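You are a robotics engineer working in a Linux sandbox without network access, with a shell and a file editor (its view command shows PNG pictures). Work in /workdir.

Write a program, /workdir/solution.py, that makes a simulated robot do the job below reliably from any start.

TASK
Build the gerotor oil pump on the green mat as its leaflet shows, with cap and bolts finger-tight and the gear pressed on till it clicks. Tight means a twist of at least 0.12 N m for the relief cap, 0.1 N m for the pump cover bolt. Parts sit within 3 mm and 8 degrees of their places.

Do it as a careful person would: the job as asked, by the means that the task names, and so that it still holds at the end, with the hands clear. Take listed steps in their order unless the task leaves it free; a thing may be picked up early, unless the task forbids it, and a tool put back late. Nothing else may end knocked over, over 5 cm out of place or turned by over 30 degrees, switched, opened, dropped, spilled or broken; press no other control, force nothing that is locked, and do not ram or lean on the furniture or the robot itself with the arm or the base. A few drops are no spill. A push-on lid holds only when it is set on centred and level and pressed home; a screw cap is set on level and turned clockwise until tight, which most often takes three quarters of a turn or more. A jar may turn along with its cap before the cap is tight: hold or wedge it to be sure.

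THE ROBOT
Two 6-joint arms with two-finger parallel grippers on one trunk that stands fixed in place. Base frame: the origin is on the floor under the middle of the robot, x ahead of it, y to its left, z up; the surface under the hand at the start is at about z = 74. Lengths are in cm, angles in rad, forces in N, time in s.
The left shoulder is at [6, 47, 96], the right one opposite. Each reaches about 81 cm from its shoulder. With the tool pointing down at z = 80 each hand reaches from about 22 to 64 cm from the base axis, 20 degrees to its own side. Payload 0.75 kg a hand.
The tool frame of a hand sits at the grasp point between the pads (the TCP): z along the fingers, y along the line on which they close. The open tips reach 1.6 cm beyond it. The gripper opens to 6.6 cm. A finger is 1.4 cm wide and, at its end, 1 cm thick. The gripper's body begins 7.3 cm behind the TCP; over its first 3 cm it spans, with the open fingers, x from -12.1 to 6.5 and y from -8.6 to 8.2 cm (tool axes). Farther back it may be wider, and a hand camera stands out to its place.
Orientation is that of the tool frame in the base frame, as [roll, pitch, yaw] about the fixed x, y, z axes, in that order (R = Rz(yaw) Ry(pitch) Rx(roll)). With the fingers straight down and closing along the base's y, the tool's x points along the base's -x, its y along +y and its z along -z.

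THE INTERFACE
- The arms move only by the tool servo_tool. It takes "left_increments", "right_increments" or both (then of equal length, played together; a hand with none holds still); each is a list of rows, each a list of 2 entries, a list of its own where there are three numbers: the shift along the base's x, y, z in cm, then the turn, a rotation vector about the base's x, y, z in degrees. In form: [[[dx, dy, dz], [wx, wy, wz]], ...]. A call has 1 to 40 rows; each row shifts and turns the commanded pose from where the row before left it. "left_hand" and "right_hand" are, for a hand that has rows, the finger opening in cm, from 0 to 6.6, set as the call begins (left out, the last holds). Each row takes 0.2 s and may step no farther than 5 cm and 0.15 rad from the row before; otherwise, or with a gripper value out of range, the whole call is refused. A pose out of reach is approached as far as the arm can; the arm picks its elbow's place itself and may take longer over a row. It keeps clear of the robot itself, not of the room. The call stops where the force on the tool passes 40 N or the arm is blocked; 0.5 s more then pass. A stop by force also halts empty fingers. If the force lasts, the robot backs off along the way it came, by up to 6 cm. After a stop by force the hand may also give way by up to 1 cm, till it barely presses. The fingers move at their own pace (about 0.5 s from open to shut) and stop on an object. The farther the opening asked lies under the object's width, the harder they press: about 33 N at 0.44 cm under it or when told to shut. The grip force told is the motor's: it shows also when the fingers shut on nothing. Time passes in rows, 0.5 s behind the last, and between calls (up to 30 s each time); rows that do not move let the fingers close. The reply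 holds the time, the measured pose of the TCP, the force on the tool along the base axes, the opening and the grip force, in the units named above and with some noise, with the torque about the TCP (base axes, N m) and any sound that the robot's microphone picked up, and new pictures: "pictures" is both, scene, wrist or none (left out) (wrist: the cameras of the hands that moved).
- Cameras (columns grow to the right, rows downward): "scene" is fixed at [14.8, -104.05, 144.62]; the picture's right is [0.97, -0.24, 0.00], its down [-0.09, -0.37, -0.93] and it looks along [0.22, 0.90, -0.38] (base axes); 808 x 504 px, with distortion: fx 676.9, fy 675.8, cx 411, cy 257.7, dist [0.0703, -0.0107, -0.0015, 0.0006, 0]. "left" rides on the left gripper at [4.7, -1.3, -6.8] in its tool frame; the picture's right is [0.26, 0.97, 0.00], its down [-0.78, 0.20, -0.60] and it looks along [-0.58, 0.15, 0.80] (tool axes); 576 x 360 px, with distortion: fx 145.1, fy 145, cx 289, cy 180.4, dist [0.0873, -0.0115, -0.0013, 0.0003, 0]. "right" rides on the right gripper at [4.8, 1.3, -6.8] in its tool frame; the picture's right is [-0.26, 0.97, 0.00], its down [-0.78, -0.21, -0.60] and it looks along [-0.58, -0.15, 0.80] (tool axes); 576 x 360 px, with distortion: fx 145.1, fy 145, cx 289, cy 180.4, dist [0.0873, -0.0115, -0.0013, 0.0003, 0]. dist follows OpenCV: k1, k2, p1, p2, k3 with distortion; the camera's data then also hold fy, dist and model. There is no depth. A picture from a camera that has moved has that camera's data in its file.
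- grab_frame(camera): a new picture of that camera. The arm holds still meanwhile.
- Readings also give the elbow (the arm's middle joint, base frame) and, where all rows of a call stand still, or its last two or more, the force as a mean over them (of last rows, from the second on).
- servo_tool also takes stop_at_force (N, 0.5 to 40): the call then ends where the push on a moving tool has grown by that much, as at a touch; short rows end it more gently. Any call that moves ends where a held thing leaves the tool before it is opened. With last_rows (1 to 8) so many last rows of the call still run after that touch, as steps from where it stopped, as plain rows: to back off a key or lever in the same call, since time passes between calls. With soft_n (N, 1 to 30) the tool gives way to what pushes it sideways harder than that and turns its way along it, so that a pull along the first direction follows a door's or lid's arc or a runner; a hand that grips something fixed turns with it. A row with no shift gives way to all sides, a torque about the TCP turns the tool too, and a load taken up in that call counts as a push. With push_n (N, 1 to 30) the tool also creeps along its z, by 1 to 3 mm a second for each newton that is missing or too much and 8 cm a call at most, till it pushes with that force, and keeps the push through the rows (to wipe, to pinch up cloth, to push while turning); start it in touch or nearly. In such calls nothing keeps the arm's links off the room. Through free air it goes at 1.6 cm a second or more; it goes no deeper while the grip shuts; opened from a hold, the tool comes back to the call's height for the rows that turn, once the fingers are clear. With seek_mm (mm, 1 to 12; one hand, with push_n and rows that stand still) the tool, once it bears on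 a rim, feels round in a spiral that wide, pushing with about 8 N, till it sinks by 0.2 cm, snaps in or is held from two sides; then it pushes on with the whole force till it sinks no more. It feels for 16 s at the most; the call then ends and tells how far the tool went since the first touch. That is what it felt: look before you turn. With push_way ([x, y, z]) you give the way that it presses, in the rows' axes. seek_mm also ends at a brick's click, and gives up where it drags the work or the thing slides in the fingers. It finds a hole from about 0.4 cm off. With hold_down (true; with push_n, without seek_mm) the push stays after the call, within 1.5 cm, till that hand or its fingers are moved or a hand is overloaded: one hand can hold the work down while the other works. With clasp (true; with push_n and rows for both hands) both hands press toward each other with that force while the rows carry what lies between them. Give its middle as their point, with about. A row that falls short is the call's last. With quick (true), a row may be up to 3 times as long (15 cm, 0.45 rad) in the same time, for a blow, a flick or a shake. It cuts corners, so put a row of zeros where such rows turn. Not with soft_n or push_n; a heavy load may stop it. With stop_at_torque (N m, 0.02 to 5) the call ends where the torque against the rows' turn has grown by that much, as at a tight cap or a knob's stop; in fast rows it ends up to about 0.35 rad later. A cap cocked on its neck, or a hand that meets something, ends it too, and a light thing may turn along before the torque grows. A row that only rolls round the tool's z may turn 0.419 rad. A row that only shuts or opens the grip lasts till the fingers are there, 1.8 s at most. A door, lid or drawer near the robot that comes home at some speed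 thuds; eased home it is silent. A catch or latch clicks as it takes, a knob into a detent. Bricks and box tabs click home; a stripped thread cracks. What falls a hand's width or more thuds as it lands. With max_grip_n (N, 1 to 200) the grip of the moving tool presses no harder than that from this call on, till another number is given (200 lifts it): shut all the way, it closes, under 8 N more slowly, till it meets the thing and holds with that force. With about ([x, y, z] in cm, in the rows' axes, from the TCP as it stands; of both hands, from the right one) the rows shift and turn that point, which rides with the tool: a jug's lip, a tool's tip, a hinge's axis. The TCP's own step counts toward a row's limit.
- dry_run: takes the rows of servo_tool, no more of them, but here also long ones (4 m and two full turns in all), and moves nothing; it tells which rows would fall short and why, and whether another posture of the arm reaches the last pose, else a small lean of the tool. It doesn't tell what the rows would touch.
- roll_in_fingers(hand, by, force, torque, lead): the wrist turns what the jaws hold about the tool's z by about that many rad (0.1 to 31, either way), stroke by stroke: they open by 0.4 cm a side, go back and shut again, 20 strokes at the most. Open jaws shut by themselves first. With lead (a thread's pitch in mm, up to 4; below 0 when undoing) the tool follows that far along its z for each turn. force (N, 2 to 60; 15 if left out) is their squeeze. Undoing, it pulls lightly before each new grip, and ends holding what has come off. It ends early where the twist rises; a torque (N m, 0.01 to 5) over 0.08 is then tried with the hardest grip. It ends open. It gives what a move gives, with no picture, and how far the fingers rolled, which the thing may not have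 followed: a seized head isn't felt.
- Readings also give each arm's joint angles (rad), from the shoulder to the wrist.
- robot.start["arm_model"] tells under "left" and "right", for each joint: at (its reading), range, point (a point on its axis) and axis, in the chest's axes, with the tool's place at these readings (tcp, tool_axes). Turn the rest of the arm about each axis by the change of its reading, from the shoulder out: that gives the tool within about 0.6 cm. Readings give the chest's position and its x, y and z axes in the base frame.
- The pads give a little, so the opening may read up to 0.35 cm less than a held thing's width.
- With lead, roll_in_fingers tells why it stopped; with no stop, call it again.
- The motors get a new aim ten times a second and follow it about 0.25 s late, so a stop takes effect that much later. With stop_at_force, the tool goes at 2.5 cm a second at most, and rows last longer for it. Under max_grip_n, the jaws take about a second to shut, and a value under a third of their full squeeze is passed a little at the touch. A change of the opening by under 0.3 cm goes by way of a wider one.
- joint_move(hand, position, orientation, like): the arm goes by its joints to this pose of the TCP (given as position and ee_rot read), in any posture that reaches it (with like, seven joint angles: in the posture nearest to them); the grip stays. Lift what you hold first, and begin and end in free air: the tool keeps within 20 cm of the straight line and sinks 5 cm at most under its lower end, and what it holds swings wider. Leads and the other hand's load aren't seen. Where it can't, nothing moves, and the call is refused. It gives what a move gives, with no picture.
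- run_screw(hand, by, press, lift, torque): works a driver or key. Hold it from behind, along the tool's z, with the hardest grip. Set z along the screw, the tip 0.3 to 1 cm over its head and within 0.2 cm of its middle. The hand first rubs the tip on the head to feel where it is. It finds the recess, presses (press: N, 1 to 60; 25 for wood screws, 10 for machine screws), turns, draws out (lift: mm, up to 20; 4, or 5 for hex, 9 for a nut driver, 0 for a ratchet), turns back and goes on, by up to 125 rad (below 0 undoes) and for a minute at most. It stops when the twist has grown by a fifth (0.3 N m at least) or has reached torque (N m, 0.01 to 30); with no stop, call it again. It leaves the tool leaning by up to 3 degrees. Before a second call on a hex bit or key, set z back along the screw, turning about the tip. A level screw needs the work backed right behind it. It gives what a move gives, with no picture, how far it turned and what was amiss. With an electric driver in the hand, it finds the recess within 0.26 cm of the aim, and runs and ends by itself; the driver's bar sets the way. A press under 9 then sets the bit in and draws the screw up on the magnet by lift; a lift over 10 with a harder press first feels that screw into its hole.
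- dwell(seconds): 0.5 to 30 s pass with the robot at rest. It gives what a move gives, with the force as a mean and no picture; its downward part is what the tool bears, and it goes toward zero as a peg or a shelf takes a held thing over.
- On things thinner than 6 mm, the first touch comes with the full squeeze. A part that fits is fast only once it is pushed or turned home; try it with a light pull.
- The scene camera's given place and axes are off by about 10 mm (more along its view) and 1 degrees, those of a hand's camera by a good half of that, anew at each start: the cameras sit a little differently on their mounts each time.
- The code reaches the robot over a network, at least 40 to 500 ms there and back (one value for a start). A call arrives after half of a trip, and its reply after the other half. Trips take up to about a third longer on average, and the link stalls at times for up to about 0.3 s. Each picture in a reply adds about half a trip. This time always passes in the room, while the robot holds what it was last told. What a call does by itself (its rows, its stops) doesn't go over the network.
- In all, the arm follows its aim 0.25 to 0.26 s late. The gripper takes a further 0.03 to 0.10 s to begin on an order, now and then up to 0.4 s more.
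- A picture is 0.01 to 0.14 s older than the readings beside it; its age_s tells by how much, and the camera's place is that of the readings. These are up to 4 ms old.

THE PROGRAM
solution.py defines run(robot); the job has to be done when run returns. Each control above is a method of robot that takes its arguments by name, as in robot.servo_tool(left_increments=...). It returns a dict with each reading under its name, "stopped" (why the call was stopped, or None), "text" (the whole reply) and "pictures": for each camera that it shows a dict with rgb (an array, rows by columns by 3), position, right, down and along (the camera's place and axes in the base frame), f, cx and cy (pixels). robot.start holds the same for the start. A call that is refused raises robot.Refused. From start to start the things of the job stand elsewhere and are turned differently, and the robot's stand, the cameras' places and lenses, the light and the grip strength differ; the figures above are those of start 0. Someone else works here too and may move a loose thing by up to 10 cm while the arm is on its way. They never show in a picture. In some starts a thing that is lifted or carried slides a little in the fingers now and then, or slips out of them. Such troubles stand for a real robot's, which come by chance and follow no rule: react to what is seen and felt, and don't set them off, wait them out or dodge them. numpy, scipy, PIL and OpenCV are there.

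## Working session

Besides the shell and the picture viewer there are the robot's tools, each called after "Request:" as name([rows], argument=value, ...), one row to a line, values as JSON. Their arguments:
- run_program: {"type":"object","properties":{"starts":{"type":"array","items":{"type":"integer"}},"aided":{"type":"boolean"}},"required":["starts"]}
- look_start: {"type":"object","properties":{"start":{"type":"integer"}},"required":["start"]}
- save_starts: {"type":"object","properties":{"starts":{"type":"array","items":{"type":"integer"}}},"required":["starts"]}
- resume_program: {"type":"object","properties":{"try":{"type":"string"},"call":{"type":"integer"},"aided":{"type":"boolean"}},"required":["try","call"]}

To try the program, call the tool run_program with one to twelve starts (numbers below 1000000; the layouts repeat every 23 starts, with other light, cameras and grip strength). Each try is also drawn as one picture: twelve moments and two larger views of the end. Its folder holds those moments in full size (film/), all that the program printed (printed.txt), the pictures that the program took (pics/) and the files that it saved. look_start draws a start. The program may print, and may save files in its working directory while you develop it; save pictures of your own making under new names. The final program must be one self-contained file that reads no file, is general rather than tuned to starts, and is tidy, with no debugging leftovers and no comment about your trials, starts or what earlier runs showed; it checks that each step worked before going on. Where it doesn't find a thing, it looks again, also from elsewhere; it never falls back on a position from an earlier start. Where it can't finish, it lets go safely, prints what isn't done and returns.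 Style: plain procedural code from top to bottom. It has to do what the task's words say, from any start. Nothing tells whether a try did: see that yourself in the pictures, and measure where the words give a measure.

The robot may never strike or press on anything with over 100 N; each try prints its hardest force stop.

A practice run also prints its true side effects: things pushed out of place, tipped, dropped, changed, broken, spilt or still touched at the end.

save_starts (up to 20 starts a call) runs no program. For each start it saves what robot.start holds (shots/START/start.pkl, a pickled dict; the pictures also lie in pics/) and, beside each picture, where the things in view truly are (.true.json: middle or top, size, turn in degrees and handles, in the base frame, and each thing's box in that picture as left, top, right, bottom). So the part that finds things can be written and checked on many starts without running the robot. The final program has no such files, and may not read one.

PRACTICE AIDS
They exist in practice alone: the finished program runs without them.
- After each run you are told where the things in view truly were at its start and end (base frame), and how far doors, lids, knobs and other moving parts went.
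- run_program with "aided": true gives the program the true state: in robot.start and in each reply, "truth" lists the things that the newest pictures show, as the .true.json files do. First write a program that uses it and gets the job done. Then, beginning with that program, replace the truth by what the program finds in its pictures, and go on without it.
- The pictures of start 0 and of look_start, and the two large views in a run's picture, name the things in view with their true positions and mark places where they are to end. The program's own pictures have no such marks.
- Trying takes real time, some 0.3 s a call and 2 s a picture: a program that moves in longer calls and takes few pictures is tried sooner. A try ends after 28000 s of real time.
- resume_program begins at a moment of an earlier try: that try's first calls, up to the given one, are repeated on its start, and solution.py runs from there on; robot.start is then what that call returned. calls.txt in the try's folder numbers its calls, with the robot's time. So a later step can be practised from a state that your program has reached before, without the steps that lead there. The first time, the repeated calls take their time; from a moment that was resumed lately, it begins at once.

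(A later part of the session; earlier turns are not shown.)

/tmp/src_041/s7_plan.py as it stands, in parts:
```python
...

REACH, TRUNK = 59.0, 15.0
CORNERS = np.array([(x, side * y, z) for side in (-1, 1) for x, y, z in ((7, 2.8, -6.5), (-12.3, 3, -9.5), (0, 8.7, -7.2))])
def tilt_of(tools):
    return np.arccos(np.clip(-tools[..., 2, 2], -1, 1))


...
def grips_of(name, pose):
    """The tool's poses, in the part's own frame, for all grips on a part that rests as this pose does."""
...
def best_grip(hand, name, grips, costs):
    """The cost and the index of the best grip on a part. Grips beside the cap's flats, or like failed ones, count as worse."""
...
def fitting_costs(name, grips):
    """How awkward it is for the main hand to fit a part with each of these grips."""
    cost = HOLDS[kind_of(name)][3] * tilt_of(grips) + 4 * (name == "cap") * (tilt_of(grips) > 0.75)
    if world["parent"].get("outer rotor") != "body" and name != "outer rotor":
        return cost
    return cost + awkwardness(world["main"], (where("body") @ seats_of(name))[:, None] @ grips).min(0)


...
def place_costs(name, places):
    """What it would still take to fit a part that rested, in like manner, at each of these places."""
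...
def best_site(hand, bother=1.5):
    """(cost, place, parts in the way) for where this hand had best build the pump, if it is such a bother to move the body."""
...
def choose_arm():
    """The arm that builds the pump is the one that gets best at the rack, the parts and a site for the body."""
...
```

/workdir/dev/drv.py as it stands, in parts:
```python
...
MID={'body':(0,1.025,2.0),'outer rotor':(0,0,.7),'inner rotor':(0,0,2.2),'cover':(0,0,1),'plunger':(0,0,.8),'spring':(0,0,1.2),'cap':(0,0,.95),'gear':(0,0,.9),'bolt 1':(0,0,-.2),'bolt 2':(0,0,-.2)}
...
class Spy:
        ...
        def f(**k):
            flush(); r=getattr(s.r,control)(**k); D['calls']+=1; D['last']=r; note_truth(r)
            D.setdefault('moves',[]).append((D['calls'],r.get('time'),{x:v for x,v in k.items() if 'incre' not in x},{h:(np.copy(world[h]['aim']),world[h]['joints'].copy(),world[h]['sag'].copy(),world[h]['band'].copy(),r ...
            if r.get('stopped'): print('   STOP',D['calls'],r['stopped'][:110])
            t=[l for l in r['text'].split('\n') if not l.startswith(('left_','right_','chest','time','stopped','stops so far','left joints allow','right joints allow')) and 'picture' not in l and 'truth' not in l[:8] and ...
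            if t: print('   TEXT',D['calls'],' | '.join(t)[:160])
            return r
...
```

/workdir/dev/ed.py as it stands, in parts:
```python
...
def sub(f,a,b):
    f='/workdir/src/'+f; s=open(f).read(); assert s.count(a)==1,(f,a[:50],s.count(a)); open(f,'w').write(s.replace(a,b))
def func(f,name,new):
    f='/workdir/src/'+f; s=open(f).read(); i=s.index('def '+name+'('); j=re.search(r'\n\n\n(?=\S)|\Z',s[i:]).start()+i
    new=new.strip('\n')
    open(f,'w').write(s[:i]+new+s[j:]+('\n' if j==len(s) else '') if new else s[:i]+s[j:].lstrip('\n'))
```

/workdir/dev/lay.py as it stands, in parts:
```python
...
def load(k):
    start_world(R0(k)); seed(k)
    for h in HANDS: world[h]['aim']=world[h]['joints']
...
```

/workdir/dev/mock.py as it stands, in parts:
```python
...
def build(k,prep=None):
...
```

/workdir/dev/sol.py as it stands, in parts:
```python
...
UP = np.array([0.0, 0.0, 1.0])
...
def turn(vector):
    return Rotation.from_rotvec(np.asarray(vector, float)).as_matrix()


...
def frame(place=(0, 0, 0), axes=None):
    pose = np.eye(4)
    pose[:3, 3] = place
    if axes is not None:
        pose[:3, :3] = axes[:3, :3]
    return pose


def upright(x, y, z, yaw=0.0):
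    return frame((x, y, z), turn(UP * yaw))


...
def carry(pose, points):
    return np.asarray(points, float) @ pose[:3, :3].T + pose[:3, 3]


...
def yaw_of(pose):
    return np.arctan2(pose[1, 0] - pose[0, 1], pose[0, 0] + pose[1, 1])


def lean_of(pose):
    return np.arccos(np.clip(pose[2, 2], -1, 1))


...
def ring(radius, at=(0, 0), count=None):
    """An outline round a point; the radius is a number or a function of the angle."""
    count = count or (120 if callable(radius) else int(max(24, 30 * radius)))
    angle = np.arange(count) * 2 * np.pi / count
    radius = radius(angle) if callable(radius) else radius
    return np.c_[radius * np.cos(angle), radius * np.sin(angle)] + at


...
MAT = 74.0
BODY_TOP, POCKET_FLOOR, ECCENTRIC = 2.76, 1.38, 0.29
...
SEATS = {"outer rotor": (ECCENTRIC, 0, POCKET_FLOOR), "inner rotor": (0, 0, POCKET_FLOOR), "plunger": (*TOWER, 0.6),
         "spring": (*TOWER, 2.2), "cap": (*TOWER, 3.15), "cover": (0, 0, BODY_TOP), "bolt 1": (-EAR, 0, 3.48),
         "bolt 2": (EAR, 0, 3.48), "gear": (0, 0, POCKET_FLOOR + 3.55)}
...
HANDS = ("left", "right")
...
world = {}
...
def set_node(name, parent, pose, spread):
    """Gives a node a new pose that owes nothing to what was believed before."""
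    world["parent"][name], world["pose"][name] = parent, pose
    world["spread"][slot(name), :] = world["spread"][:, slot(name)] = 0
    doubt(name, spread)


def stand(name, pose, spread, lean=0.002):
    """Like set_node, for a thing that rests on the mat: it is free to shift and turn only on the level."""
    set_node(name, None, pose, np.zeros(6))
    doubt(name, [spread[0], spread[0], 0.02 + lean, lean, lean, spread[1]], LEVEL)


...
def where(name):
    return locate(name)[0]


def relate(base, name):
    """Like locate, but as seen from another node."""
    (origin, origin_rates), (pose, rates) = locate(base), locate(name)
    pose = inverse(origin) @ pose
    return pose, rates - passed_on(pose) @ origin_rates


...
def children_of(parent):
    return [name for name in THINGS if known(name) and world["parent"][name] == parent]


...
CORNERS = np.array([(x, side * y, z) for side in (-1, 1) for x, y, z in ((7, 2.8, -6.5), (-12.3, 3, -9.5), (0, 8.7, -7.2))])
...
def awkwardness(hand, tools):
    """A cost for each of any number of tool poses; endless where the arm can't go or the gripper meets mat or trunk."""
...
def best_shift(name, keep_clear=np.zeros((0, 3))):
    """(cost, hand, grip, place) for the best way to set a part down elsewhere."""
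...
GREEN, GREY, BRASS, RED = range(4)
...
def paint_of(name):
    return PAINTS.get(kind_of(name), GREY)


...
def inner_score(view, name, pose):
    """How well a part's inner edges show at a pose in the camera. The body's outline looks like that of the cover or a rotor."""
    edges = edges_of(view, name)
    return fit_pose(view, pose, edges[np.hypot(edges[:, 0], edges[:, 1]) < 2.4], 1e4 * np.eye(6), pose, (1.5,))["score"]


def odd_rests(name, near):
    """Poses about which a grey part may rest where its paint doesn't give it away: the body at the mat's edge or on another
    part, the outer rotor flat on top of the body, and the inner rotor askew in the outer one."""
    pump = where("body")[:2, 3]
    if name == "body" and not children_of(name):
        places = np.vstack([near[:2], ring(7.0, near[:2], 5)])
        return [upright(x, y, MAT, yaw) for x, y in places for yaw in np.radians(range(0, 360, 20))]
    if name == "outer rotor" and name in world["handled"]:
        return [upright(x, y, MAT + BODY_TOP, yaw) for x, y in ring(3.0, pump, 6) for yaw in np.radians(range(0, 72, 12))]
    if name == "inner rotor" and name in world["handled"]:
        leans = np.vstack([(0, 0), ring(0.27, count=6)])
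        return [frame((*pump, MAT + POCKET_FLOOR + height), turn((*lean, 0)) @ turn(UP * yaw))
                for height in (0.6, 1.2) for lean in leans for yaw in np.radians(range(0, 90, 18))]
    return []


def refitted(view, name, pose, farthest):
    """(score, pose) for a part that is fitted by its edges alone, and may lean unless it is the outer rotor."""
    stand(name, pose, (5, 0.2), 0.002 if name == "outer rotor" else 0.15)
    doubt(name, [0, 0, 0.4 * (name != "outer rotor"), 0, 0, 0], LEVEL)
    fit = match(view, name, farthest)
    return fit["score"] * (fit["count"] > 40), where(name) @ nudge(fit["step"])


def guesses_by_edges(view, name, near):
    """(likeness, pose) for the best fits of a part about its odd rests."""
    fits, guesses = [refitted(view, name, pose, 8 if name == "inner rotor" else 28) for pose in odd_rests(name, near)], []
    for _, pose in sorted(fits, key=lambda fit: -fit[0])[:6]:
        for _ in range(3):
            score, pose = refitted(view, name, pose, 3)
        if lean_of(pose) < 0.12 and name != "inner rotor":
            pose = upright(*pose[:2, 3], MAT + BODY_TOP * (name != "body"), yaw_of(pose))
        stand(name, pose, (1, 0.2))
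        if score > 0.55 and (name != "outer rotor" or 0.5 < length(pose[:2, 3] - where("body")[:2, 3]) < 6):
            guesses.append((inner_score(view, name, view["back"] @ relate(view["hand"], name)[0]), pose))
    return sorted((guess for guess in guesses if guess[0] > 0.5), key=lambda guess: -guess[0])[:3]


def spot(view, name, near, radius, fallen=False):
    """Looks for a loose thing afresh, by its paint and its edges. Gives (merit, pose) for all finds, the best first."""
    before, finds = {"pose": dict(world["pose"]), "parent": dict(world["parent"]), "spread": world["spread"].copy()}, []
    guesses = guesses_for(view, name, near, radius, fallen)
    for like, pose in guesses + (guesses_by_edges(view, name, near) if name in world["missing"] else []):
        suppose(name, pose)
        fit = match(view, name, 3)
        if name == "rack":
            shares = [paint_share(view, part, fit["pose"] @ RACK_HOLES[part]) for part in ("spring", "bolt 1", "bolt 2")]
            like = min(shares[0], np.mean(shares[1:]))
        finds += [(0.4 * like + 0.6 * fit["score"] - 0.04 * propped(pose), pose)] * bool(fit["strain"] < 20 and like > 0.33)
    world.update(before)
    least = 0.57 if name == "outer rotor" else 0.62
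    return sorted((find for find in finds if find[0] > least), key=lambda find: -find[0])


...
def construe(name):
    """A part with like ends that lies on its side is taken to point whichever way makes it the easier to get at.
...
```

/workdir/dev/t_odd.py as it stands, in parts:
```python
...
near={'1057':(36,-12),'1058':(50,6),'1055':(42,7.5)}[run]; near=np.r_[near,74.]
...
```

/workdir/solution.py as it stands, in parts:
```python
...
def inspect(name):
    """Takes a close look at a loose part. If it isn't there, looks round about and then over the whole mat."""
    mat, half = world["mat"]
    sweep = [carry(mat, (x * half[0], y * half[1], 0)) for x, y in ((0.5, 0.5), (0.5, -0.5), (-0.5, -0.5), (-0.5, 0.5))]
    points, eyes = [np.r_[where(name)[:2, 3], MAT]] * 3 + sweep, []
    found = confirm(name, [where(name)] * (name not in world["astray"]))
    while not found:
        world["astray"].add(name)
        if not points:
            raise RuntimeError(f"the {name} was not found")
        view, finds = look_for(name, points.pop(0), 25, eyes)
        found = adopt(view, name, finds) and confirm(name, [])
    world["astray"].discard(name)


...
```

View /workdir/v/mont.png

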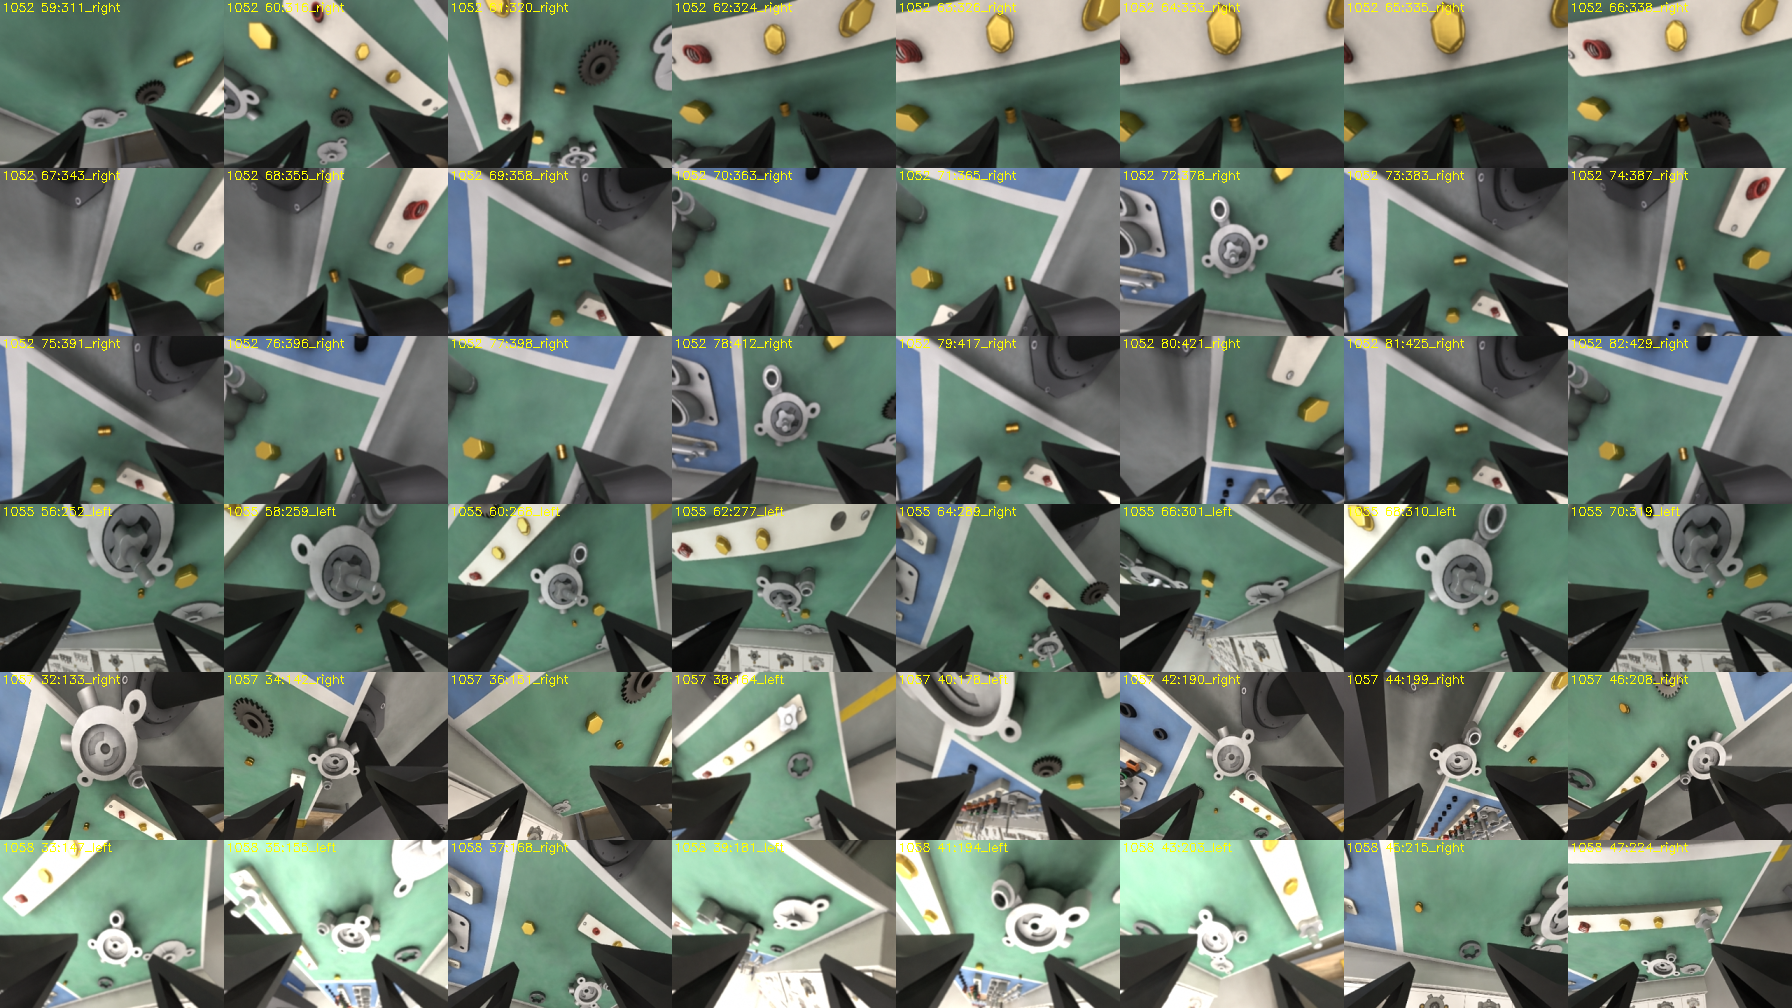

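```bash
cd /workdir/dev; export OMP_NUM_THREADS=1 OPENBLAS_NUM_THREADS=1; sed -n '/^def best_grip/,/^def fitting_costs/p' sol.py | head -24; sed -n '/^def place_costs/,/^def [a-z]/p' sol.py | head -30; sed -n '/^def mat_places/,/^def [a-z]/p' sol.py | head -14
cat > t_odd2.py <<'EOF'
src=open('t_odd.py').read()
src=src[:src.index("    F=spot(")]+'''
    W=copy.deepcopy({k:world[k] for k in ('pose','parent','spread')}); R=[]
    c,y={'1055':((42.9,7.9,78.4),-86),'1058':((51.4,5.9,77.1),58)}[run]
    for l in np.vstack([(0,0),ring(.25,count=6),ring(.5,count=8)][:2+(run=='1055')]):
      for dy in ((0,) if run=='1058' else (0,22,45,67)):
        P=frame(c,turn((*l,0))@turn(UP*np.radians(y+dy)))@frame(-np.array(drv.MID[n]))
        for far in (8,3,3): s,P=refitted(v,n,P,far)
        R.append((s,P))
    R.sort(key=lambda r:-r[0]); s,P=R[0]; stand(n,P,(1,.2)); i=inner_score(v,n,v['back']@relate(h,n)[0])
    print(run,f[-13:-4],len(set(seen)),'inner %.2f'%i,' '.join('%.2f%s t%.0f ax%s y%.0f'%(m,P[:3,3].round(1),np.degrees(lean_of(P)),P[:2,2].round(2),np.degrees(yaw_of(P))) for m,P in R[:2]),flush=True); world.update(W)
'''
exec(src)
EOF
(Q=1 timeout 25 python3 t_odd2.py 1058 0 body 32 8 > /tmp/c.txt 2>&1 &) ; Q=1 timeout 25 python3 t_odd2.py 1055 20 'inner rotor' 56 7 > /tmp/b.txt 2>&1; tail -n 9 /tmp/b.txt /tmp/c.txt | cut -c1-200
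```

```text
def best_grip(hand, name, grips, costs):
    """The cost and the index of the best grip on a part. Grips beside the cap's flats, or like failed ones, count as worse."""
    tools = where(name) @ grips
    drags, run = drags_for(hand, name, tools), free_run(hand, name)
    costs = costs + 0.25 * np.maximum(0, drags + 1) + np.where(drags < run + 2.5, np.maximum(0, drags - run), np.inf)
    if name == "cap" and abs(where(name)[2, 2]) > 0.4:
        costs = costs + 8 * np.abs(wrap(facing_of(grips), np.pi / 3))
    for failed in world["failed"]:
        costs = costs + 1.0 * (np.linalg.norm((tools - failed) * (1, 1, 1, 0.2), axis=(1, 2)) < 0.7)
    points = obstacles([name] + children_of(name) + [world["parent"][name]])
    onward = np.clip(drags, 0, run)[:, None] * inward(hand, name)
    return best_of(hand, tools, costs, gripper_boxes(opening_for(name)), points, onward)


def pump_at(site):
    """Points on the finished pump."""
    return carry(site, np.vstack([shape_of(name)["rims"][::5] + seat for name, seat in {"body": 0, **SEATS}.items()]))


def hemmed_in(site):
    """The loose parts that neither hand would get at, on account of the finished pump at this site."""
    def free(name, points):
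        tools, boxes = where(name) @ grips_of(name, where(name)), gripper_boxes(opening_for(name)) + (-0.3, 0.3)
        return any(best_of(hand, tools, 0, boxes, points)[1] is not None for hand in HANDS)
def place_costs(name, places):
    """What it would still take to fit a part that rested, in like manner, at each of these places."""
    hand = world["main"]
    if name == "body":
        costs, grips = site_costs(hand, places), WALL_GRIPS[tilt_of(WALL_GRIPS) > 0.5]
        return costs + (costs > 12) * np.minimum(np.min([awkwardness(hand, places @ grip) for grip in grips], axis=0), 5)
    if lying(places[0]):
        costs = fallen_costs(name, places)
    else:
        grips = grips_of(name, places[0])
        costs = np.min([awkwardness(hand, places @ grip) + cost for grip, cost in zip(grips, fitting_costs(name, grips))], axis=0)
    costs += 0.3 * np.maximum(0, 18 - headroom(places[:, :2, 3]))
    far = np.linalg.norm(places[:, :2, 3] - world[hand]["chain"]["points"][1, :2], axis=1)
    return np.minimum(costs, 12 + far / 4) + 30 * inverted(places[0])


def footprints(name, places):
def mat_places(name, rest):
    """A grid of places wholly on the green mat for a part that rests like this pose."""
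    pose, half = world["mat"]
    steps = [np.linspace(-size, size, int(size / 0.9)) for size in half]
    spots = np.array([pose @ frame((x, y, 0)) for x in steps[0] for y in steps[1]])
    turns = np.array([upright(0, 0, rest[2, 3] - MAT, yaw) @ frame(axes=rest) for yaw in np.arange(12) * np.pi / 6])
    places = (spots[:, None] @ turns).reshape(-1, 4, 4)
    inside = np.abs((footprints(name, places) - pose[:2, 3]) @ pose[:2, :2]) < half - (1.5 if name == "body" else 0.5)
    return places[inside.all((1, 2))]


def can_stand(name):
==> /tmp/b.txt <==
1055 /252_left 5 inner 0.70 0.70[42.2  7.  76.5] t30 ax[0.28 0.41] y-89 0.66[42.2  7.  76.5] t30 ax[0.27 0.41] y1
1055 /255_left 7 inner 0.60 0.60[42.1  7.  76.3] t30 ax[0.31 0.38] y1 0.55[42.4  7.3 76.4] t14 ax[0.11 0.21] y-90
1055 /259_left 7 inner 0.66 0.66[42.2  7.1 76.5] t30 ax[0.29 0.4 ] y-91 0.66[42.2  7.1 76.5] t30 ax[0.29 0.4 ] y-91
1055 /264_left 8 inner 0.62 0.65[42.2  7.  76.5] t30 ax[0.29 0.42] y-90 0.63[42.2  7.  76.5] t30 ax[0.29 0.41] y-90
1055 /268_left 9 inner 0.61 0.61[42.1  7.  76.7] t30 ax[0.28 0.41] y-91 0.54[43.7  8.2 76.8] t12 ax[-0.03  0.21] y-63

==> /tmp/c.txt <==
1058 /143_left 4 inner 0.71 0.72[52.7  5.5 75.3] t15 ax[-0.25 -0.08] y57 0.37[52.8  5.2 75. ] t15 ax[-0.25  0.05] y57
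1058 /147_left 7 inner 0.55 0.60[52.7  5.6 75.4] t15 ax[-0.25 -0.06] y57 0.60[52.7  5.6 75.4] t15 ax[-0.25 -0.06] y57
1058 /152_left 7 inner 0.55 0.56[52.7  5.5 75.4] t16 ax[-0.26 -0.11] y58 0.48[52.3  5.8 74.6] t10 ax[-0.07 -0.15] y61
1058 /155_left 5 inner 0.63 0.58[52.6  5.5 75.3] t15 ax[-0.24 -0.07] y57 0.58[52.6  5.5 75.3] t15 ax[-0.24 -0.07] y57
1058 164_right 3 inner 0.97 0.80[52.7  5.7 75.3] t15 ax[-0.25 -0.08] y57 0.80[52.7  5.7 75.3] t15 ax[-0.25 -0.08] y57
1058 168_right 5 inner 0.98 0.80[52.8  5.6 75.2] t16 ax[-0.26 -0.09] y57 0.80[52.8  5.6 75.2] t16 ax[-0.26 -0.09] y57
1058 173_right 10 inner 0.95 0.80[52.7  5.5 75.4] t16 ax[-0.26 -0.09] y57 0.80[52.7  5.5 75.4] t16 ax[-0.26 -0.09] y57
1058 /181_left 9 inner 0.00 0.63[52.7  5.3 75.3] t14 ax[-0.24 -0.06] y57 0.62[52.7  5.3 75.3] t14 ax[-0.24 -0.06] y57
```

```bash
cd /workdir/dev; export OMP_NUM_THREADS=1 OPENBLAS_NUM_THREADS=1; python3 - <<'EOF'
from ed import *
func('s8_find.py','odd_rests','''def odd_rests(name, near, guesses):
    """Poses about which a grey part may rest where its paint doesn't give it away: the body at the mat's edge or with one side
    on another part, the outer rotor flat on top of the body, and the inner rotor askew in the outer one."""
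    pump = where("body")[:2, 3]
    if name == "body" and not children_of(name):
        places = np.vstack([near[:2], ring(7.0, near[:2], 4)])
        tilted = [pose @ frame(1.3 * UP, turn((*lean, 0))) for _, pose in guesses[:5] for lean in ring(0.26, count=8)]
        return tilted + [upright(x, y, MAT, yaw) for x, y in places for yaw in np.radians(range(0, 360, 20))]
    if name == "outer rotor" and name in world["handled"]:
        return [upright(x, y, MAT + BODY_TOP, yaw) for x, y in ring(3.0, pump, 6) for yaw in np.radians(range(0, 72, 12))]
    if name == "inner rotor" and name in world["handled"]:
        leans = np.vstack([(0, 0), ring(0.26, count=6), ring(0.52, count=12)])
        return [frame((*pump, MAT + POCKET_FLOOR + 1.1), turn((*lean, 0)) @ turn(UP * yaw))
                for lean in leans for yaw in np.radians(range(0, 90, 15))]
    return []
''')
sub('s8_find.py','def guesses_by_edges(view, name, near):','def guesses_by_edges(view, name, rests):')
sub('s8_find.py','for pose in odd_rests(name, near)], []','for pose in rests], []')
sub('s8_find.py','''    for like, pose in guesses + (guesses_by_edges(view, name, near) if name in world["missing"] else []):
''','''    if name in world["missing"]:
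        guesses += guesses_by_edges(view, name, odd_rests(name, near, guesses))
    for like, pose in guesses:
''')
sub('s8_find.py','least = 0.57 if name == "outer rotor" else 0.62','least = 0.57 if name == "outer rotor" or (name in world["missing"] and paint_of(name) == GREY) else 0.62')
EOF
python3 ../build.py
cat > t_1052.py <<'EOF'
from t_state import *
load(17); world['main']='right'; n='plunger'; world['handled']={n}
stand('body',upright(52.2,-24.2,76,np.radians(120))@frame(-np.array(drv.MID['body'])),(.1,.02))
for m in('outer rotor','inner rotor'): set_node(m,'body',upright(*SEATS[m]),[.03]*6)
for y in (30,120):
  world['failed']=[]
  stand(n,upright(33,-28.4,74.6,np.radians(y))@frame((0,0,0),turn((0,np.pi/2,0)))@frame((0,0,-.8)),(.1,.1))
  for k in range(3):
    construe(n); p=best_shift(n)
    if not p[1]: print('none'); break
    T=where(n)@p[2]; print(y,len(world['failed']),'%.1f'%p[0],p[1],'tool z',T[:3,2].round(2),'x',T[:3,0].round(2),'awk',awkwardness(p[1],T[None]),'place',p[3][:3,3].round(1),'lean %.0f'%np.degrees(lean_of(p[3])),'corners',carry(T,CORNERS).round(0).tolist() if k==0 else '',flush=True); world['failed']+=[T]*4
EOF
(Q=1 timeout 45 python3 t_odd.py 1058 0 body 35 4 > /tmp/c.txt 2>&1 &) ; (Q=1 timeout 45 python3 t_1052.py > /tmp/a.txt 2>&1 &); Q=1 timeout 45 python3 t_odd.py 1055 20 'inner rotor' 56 7 > /tmp/b.txt 2>&1; tail -n 9 /tmp/a.txt /tmp/b.txt /tmp/c.txt | cut -c1-330; sed -n '/^def awkwardness/,/^def [a-z]/p' sol.py; sed -n '/^def fallen_costs/,/^def [a-z]/p' sol.py
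```

```text
==> /tmp/a.txt <==
30 0 10.0 right tool z [-0. -0. -1.] x [-0.87 -0.5   0.  ] awk [0.05] place [ 33.5 -24.7  74.6] lean 90 corners [[29.0, -34.0, 82.0], [46.0, -25.0, 85.0], [38.0, -36.0, 83.0], [26.0, -29.0, 82.0], [43.0, -19.0, 85.0], [29.0, -21.0, 83.0]]
30 4 14.0 right tool z [-0. -0. -1.] x [-0.87 -0.5   0.  ] awk [0.05] place [ 33.5 -24.7  74.6] lean 90 corners 
30 8 18.0 right tool z [-0. -0. -1.] x [-0.87 -0.5   0.  ] awk [0.05] place [ 33.5 -24.7  74.6] lean 90 corners 
120 0 5.8 right tool z [ 0.32 -0.55 -0.77] x [ 0.39 -0.67  0.64] awk [1.78] place [ 53.2 -15.1  74. ] lean 0 corners [[35.0, -27.0, 85.0], [27.0, -12.0, 75.0], [37.0, -19.0, 81.0], [30.0, -30.0, 85.0], [22.0, -15.0, 75.0], [22.0, -27.0, 81.0]]
120 4 9.8 right tool z [ 0.32 -0.55 -0.77] x [ 0.39 -0.67  0.64] awk [1.78] place [ 53.2 -15.1  74. ] lean 0 corners 
120 8 10.2 right tool z [-0. -0. -1.] x [-0.5   0.87  0.  ] awk [0.39] place [ 35.4 -26.6  74.6] lean 90 corners 

==> /tmp/b.txt <==
1055 /252_left 5 0.62[42.8  7.9 78.4] t30 y1 0.62[42.8  7.9 78.4] t30 y91 6.6s
1055 /255_left 7 0.58[42.8  7.8 78.2] t31 y1 0.58[42.8  7.8 78.2] t31 y1 6.2s
1055 /259_left 7 0.62[42.8  7.9 78.4] t30 y-1 0.62[42.8  7.9 78.4] t30 y-1 7.0s
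1055 /264_left 8 0.59[42.8  7.9 78.4] t30 y-0 0.59[42.8  7.9 78.4] t30 y90 5.5s
1055 /268_left 9 0.57[42.7  7.9 78.6] t30 y-2 3.9s
1055 /272_left 8 0.64[42.8  7.8 78.3] t31 y-1 0.64[42.8  7.8 78.3] t31 y89 3.9s
1055 /277_left 9 0.64[43.   7.8 78.2] t29 y-1 0.64[43.1  7.8 78.2] t29 y-1 4.0s

==> /tmp/c.txt <==
1058 /155_left 4  16.6s
1058 164_right 2 0.83[51.5  5.7 77.3] t15 y57 0.83[51.5  5.7 77.3] t15 y57 12.2s
def awkwardness(hand, tools):
    """A cost for each of any number of tool poses; endless where the arm can't go or the gripper meets mat or trunk."""
    stretch, joints = postures(hand, tools)
    twist, pitch, roll = np.abs(joints[..., 3]), joints[..., 4], np.abs(joints[..., 5])
    rearmost, lowest = (tools[..., axis, 3] + (tools[..., axis, :3] @ CORNERS.T).min(-1) for axis in (0, 2))
    possible = (stretch < REACH) & (stretch > 24) & (pitch > 0.25) & (pitch < 2) & (twist < 1.9) & (roll < 2.4)
    possible &= (lowest > MAT + 0.8) & (rearmost > TRUNK) & (joints[..., 1] < 1.18)
    cost = 2 * tilt_of(tools) + 0.4 * twist + 0.2 * roll + 2 * np.maximum(0, 0.6 - pitch) + 0.1 * np.maximum(0, stretch - 56)
    cost += 10 * np.maximum(0, joints[..., 1] - 1.1) + 60 * np.maximum(0, joints[..., 1] - 1.14)
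    return np.where(possible, cost + np.maximum(0, TRUNK + 3.5 - rearmost), np.inf)


def raised(hand, tool, height):
def fallen_costs(name, places):
    """What it would take to fit, or else to right, a part that lay at each of these places. Such grips take a lot of room."""
    hand, grips = world["main"], grips_of(name, places[0])
    onward, boxes, points = fitting_costs(name, grips), gripper_boxes(opening_for(name)) + (-0.5, 0.5), obstacles([name])
    for rest in righted(name, places[0]):
        turned = mat_places(name, rest)[::7]
        onward = np.minimum(onward, [best_of(hand, turned @ grip, 4, boxes, points)[0] for grip in grips])
    return np.array([best_of(hand, place @ grips, onward, boxes, points)[0] for place in places])


def place_costs(name, places):
```

```bash
cd /workdir/dev; export OMP_NUM_THREADS=1 OPENBLAS_NUM_THREADS=1; python3 - <<'EOF'
from ed import *
sub('s7_plan.py','REACH, TRUNK = 59.0, 15.0','REACH, TRUNK, STAND = 59.0, 15.0, 25.0')
sub('s7_plan.py','the gripper meets mat or trunk."""','the gripper meets mat, trunk or stand."""')
sub('s7_plan.py','''    rearmost, lowest = (tools[..., axis, 3] + (tools[..., axis, :3] @ CORNERS.T).min(-1) for axis in (0, 2))
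''','''    ahead, heights = (tools[..., axis, 3:] + tools[..., axis, :3] @ CORNERS.T for axis in (0, 2))
    rearmost, lowest = ahead.min(-1), (heights - 3 * (ahead < STAND)).min(-1)
''')
sub('s7_plan.py','costs = costs + 1.0 * (np.linalg.norm((tools - failed)','costs = costs + 2.5 * (np.linalg.norm((tools - failed)')
EOF
cd ..; python3 build.py final; python3 dev/lint.py | grep -v "in top"; cd dev; cat > t_plan5.py <<'EOF'
from t_state import *
load(20); world['main']='left'; n='inner rotor'; world['handled']={n}
stand('body',upright(41.7,8.1,76,np.radians(30))@frame(-np.array(drv.MID['body'])),(.1,.02)); set_node('outer rotor','body',upright(*SEATS['outer rotor']),[.03]*6)
stand(n,frame((42.2,7,76.5),turn((-.43,.29,0))),(.1,.1)); g=grips_of(n,where(n)); print('rotor',best_grip('left',n,g,fitting_costs(n,g)),best_shift(n)[0],flush=True)
load(0); n='body'; world['main']='left'
stand('gear',upright(55.9,4.9,74),(.1,.1)); stand(n,frame((52.7,5.6,75.3),turn((.08,-.25,0))@turn(UP*1.0)),(.1,.1))
for h in HANDS:
    world['main']=h; p=best_shift(n); print('body',h,p[0],p[1],p[1] and (p[3][:3,3].round(1),np.degrees(tilt_of(where(n)@p[2]))),flush=True)
load(22); stand(n,upright(30.4,-12.6,76,0)@frame(-np.array(drv.MID['body'])),(.1,.02)); choose_arm(); p=best_shift(n); print('edge',world['main'],p[0],p[1],place_costs(n,where(n)[None]),best_site(world['main'])[1][:3,3],flush=True)
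EOF
(Q=1 timeout 70 python3 mock.py 0:12 > /tmp/a.txt 2>&1 &); Q=1 timeout 30 python3 t_plan5.py 2>&1 | cut -c1-200; Q=1 timeout 50 python3 mock.py 12:23 > /tmp/b.txt 2>&1; tail -n 14 /tmp/a.txt /tmp/b.txt | cut -c1-160
```

```text
unused set()
lines 2374 long []
rotor (np.float64(2.0913160961328336), np.int64(15)) inf
body left 3.7563428895077724 left (array([49.3, 13.9, 74. ]), np.float64(23.012765881577835))
body right 10.988692208890992 right (array([45.3, -9.3, 74. ]), np.float64(47.8354912420957))
edge right 32.26777074752786 right [0.] [ 30.4  -13.62  74.  ]
==> /tmp/a.txt <==

==> /tmp/b.txt <==
```

```bash
cd /workdir/dev; export OMP_NUM_THREADS=1 OPENBLAS_NUM_THREADS=1; pkill -f mock.py; sed -n '/^def site_costs/,/^def [a-z]/p' sol.py; tail -22 mock.py | cut -c1-200; (time (Q=1 timeout 40 python3 -u mock.py 17:18; echo rc $?)) 2>&1 | tail -6 & (MOVE=1 Q=1 timeout 40 python3 -u mock.py 23:25; echo rc $?) 2>&1 | tail -4; wait
```

```text
def site_costs(hand, places):
    """How ill a hand can work from straight above on a body at each of these places."""
    points = (places @ np.array([[*SEATS[name], 1] for name in ("cap", "bolt 1", "bolt 2", "gear")]).T)[:, :2].transpose(0, 2, 1)
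    far = np.linalg.norm(points - world[hand]["chain"]["points"][1, :2], axis=2)
    free = headroom(points).min(1)
    cost = 0.25 * np.maximum(0, far.max(1) - 53) + 0.2 * np.maximum(0, 34 - far.min(1)) + 0.3 * np.maximum(0, 16 - free)
    return np.where((far.max(1) < 57) & (far.min(1) > 26) & (free > 13.5), cost, 12 + far.max(1) / 4)


def fallen_costs(name, places):
    LOG.clear(); load(k%23); M['R']=np.random.default_rng(k)
    if k>=1000: scatter(k)
    if k>=23:
        for h in HANDS: world[h]['error']=M['R'].normal(0,1,6)*np.radians([1.5,1,1.5,4,2,3])*.7
    R=M['R']
    if k>=23: outline_mat(carry(where('rack'),[(x,y,0) for x in (-7.2+R.normal(0,.15),36.3+R.normal(0,.3)) for y in (-6+R.normal(0,.3),33+R.normal(0,.3))]*2))
    if 23<=k<1000:
        for n in children_of(None):
            if n!='rack': world['pose'][n]=frame((*R.normal(0,.45,2),0))@world['pose'][n]@upright(0,0,0,R.normal(0,.02))
    M['mover']=R.integers(1,5) if os.environ.get('MOVE') else -1
    if prep: prep()
    t=time.time(); choose_arm(); LOG.append(world['main']); ims=[top(k%23,3.0,(230,255))]
    try:
        call_on(world['main']); again(sol.place_body); ims.append(top(k%23,3.0,(230,255)))
        for n in SEATS:
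            again(sol.fetch,n); M['skip']=['body']+children_of('body'); seat=sol.insert(n); LOG[-1]+='/%.1f'%postures(world['main'],where(world['main']))[1][3]; sol.let_go(world['main'],n,'body',seat)
    except RuntimeError as e: LOG.append('!! '+str(e))
    if '!' in ''.join(LOG) or '?' in ''.join(LOG) or not os.environ.get('Q'): print(k,' '.join(LOG),'%.0fs'%(time.time()-t)); return ims[0 if k>=1000 else -1]
if __name__=='__main__':
    ks=[k for a in sys.argv[1:] for k in (range(*map(int,a.split(':'))) if ':' in a else [int(a)])]
    ims=[i for i in [build(k) for k in ks] if i is not None][:24]; ims+=[i*0 for i in ims[:1]]*(-len(ims)%6)
    if ims: cv2.imwrite('../v/m%d.png'%ks[0],np.vstack([np.hstack(ims[i:i+6]) for i in range(0,len(ims),6)])[...,::-1])
rc 0

real	0m4.444s
user	0m4.356s
sys	0m0.068s
24 right bod:r0[1.9/5.5]> MOVED outer rotor out:r27[1.2/12.0]> out:r0/0.0 inn:r7/-0.1 plu:r0/0.0 spr:r0/0.0 cap:r0/0.0 ?ay to get at the cover ?ay to get at the cover ?ay to get at the cover !! there is no way to get at the cover 3s
rc 0
```

```bash
cd /workdir/dev; export OMP_NUM_THREADS=1 OPENBLAS_NUM_THREADS=1; cat > t_m.py <<'EOF'
import sys,mock,sol
sol.STAND=float(sys.argv[1])
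for k in range(int(sys.argv[2]),int(sys.argv[3])): mock.build(k)
print('end',sys.argv[1:],flush=True)
EOF
(MOVE=1 Q=1 timeout 60 python3 -u t_m.py 0 24 36 2>&1 | cut -c1-250 > /tmp/a.txt) & (MOVE=1 Q=1 timeout 60 python3 -u t_m.py 25 25 37 2>&1 | cut -c1-250 > /tmp/b.txt); wait; cat /tmp/a.txt /tmp/b.txt
```

```text
24 right bod:r0[1.9/5.5]> MOVED outer rotor out:r27[1.2/12.0]> out:r0/0.0 inn:r7/-0.1 plu:r0/0.0 spr:r0/0.0 cap:r0/0.0 ?ay to get at the cover ?ay to get at the cover ?ay to get at the cover !! there is no way to get at the cover 4s
end ['0', '24', '36']
end ['25', '25', '37']
```

```bash
cd /workdir/dev; export OMP_NUM_THREADS=1 OPENBLAS_NUM_THREADS=1; python3 - <<'EOF'
from ed import *
sub('s7_plan.py','''    """How ill a hand can work from straight above on a body at each of these places."""''','''    """How ill a hand can work from straight above on a body at each of these places. One off the mat's edge counts as worse."""''')
sub('s7_plan.py','''    return np.where((far.max(1) < 57) & (far.min(1) > 26)''','''    mat, half = world["mat"]
    cost += 2.5 * (np.abs((places[:, :2, 3] - mat[:2, 3]) @ mat[:2, :2]) > half - 3).any(1)
    return np.where((far.max(1) < 57) & (far.min(1) > 26)''')
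EOF
cd ..; python3 build.py final; python3 dev/lint.py | grep -v "in top"; cp solution.py /tmp/solution_042.py; rm -rf /tmp/src_042; cp -r src /tmp/src_042; grep -n "missing" solution.py; cd dev; (Q=1 timeout 25 python3 -u t_m.py 25 0 4 &  Q=1 timeout 25 python3 -u t_m.py 25 4 8; wait); cd ..; head -3 solution.py
```

```text
unused set()
lines 2376 long []
572:                 working=None, heard="", astray=set(), handled=set(), missing=set(),
1545:    if name in world["missing"]:
1555:    least = 0.57 if name == "outer rotor" or (name in world["missing"] and paint_of(name) == GREY) else 0.62
1774:            world["missing"].add(name)
end ['25', '4', '8']
end ['25', '0', '4']
from contextlib import suppress

import cv2
```

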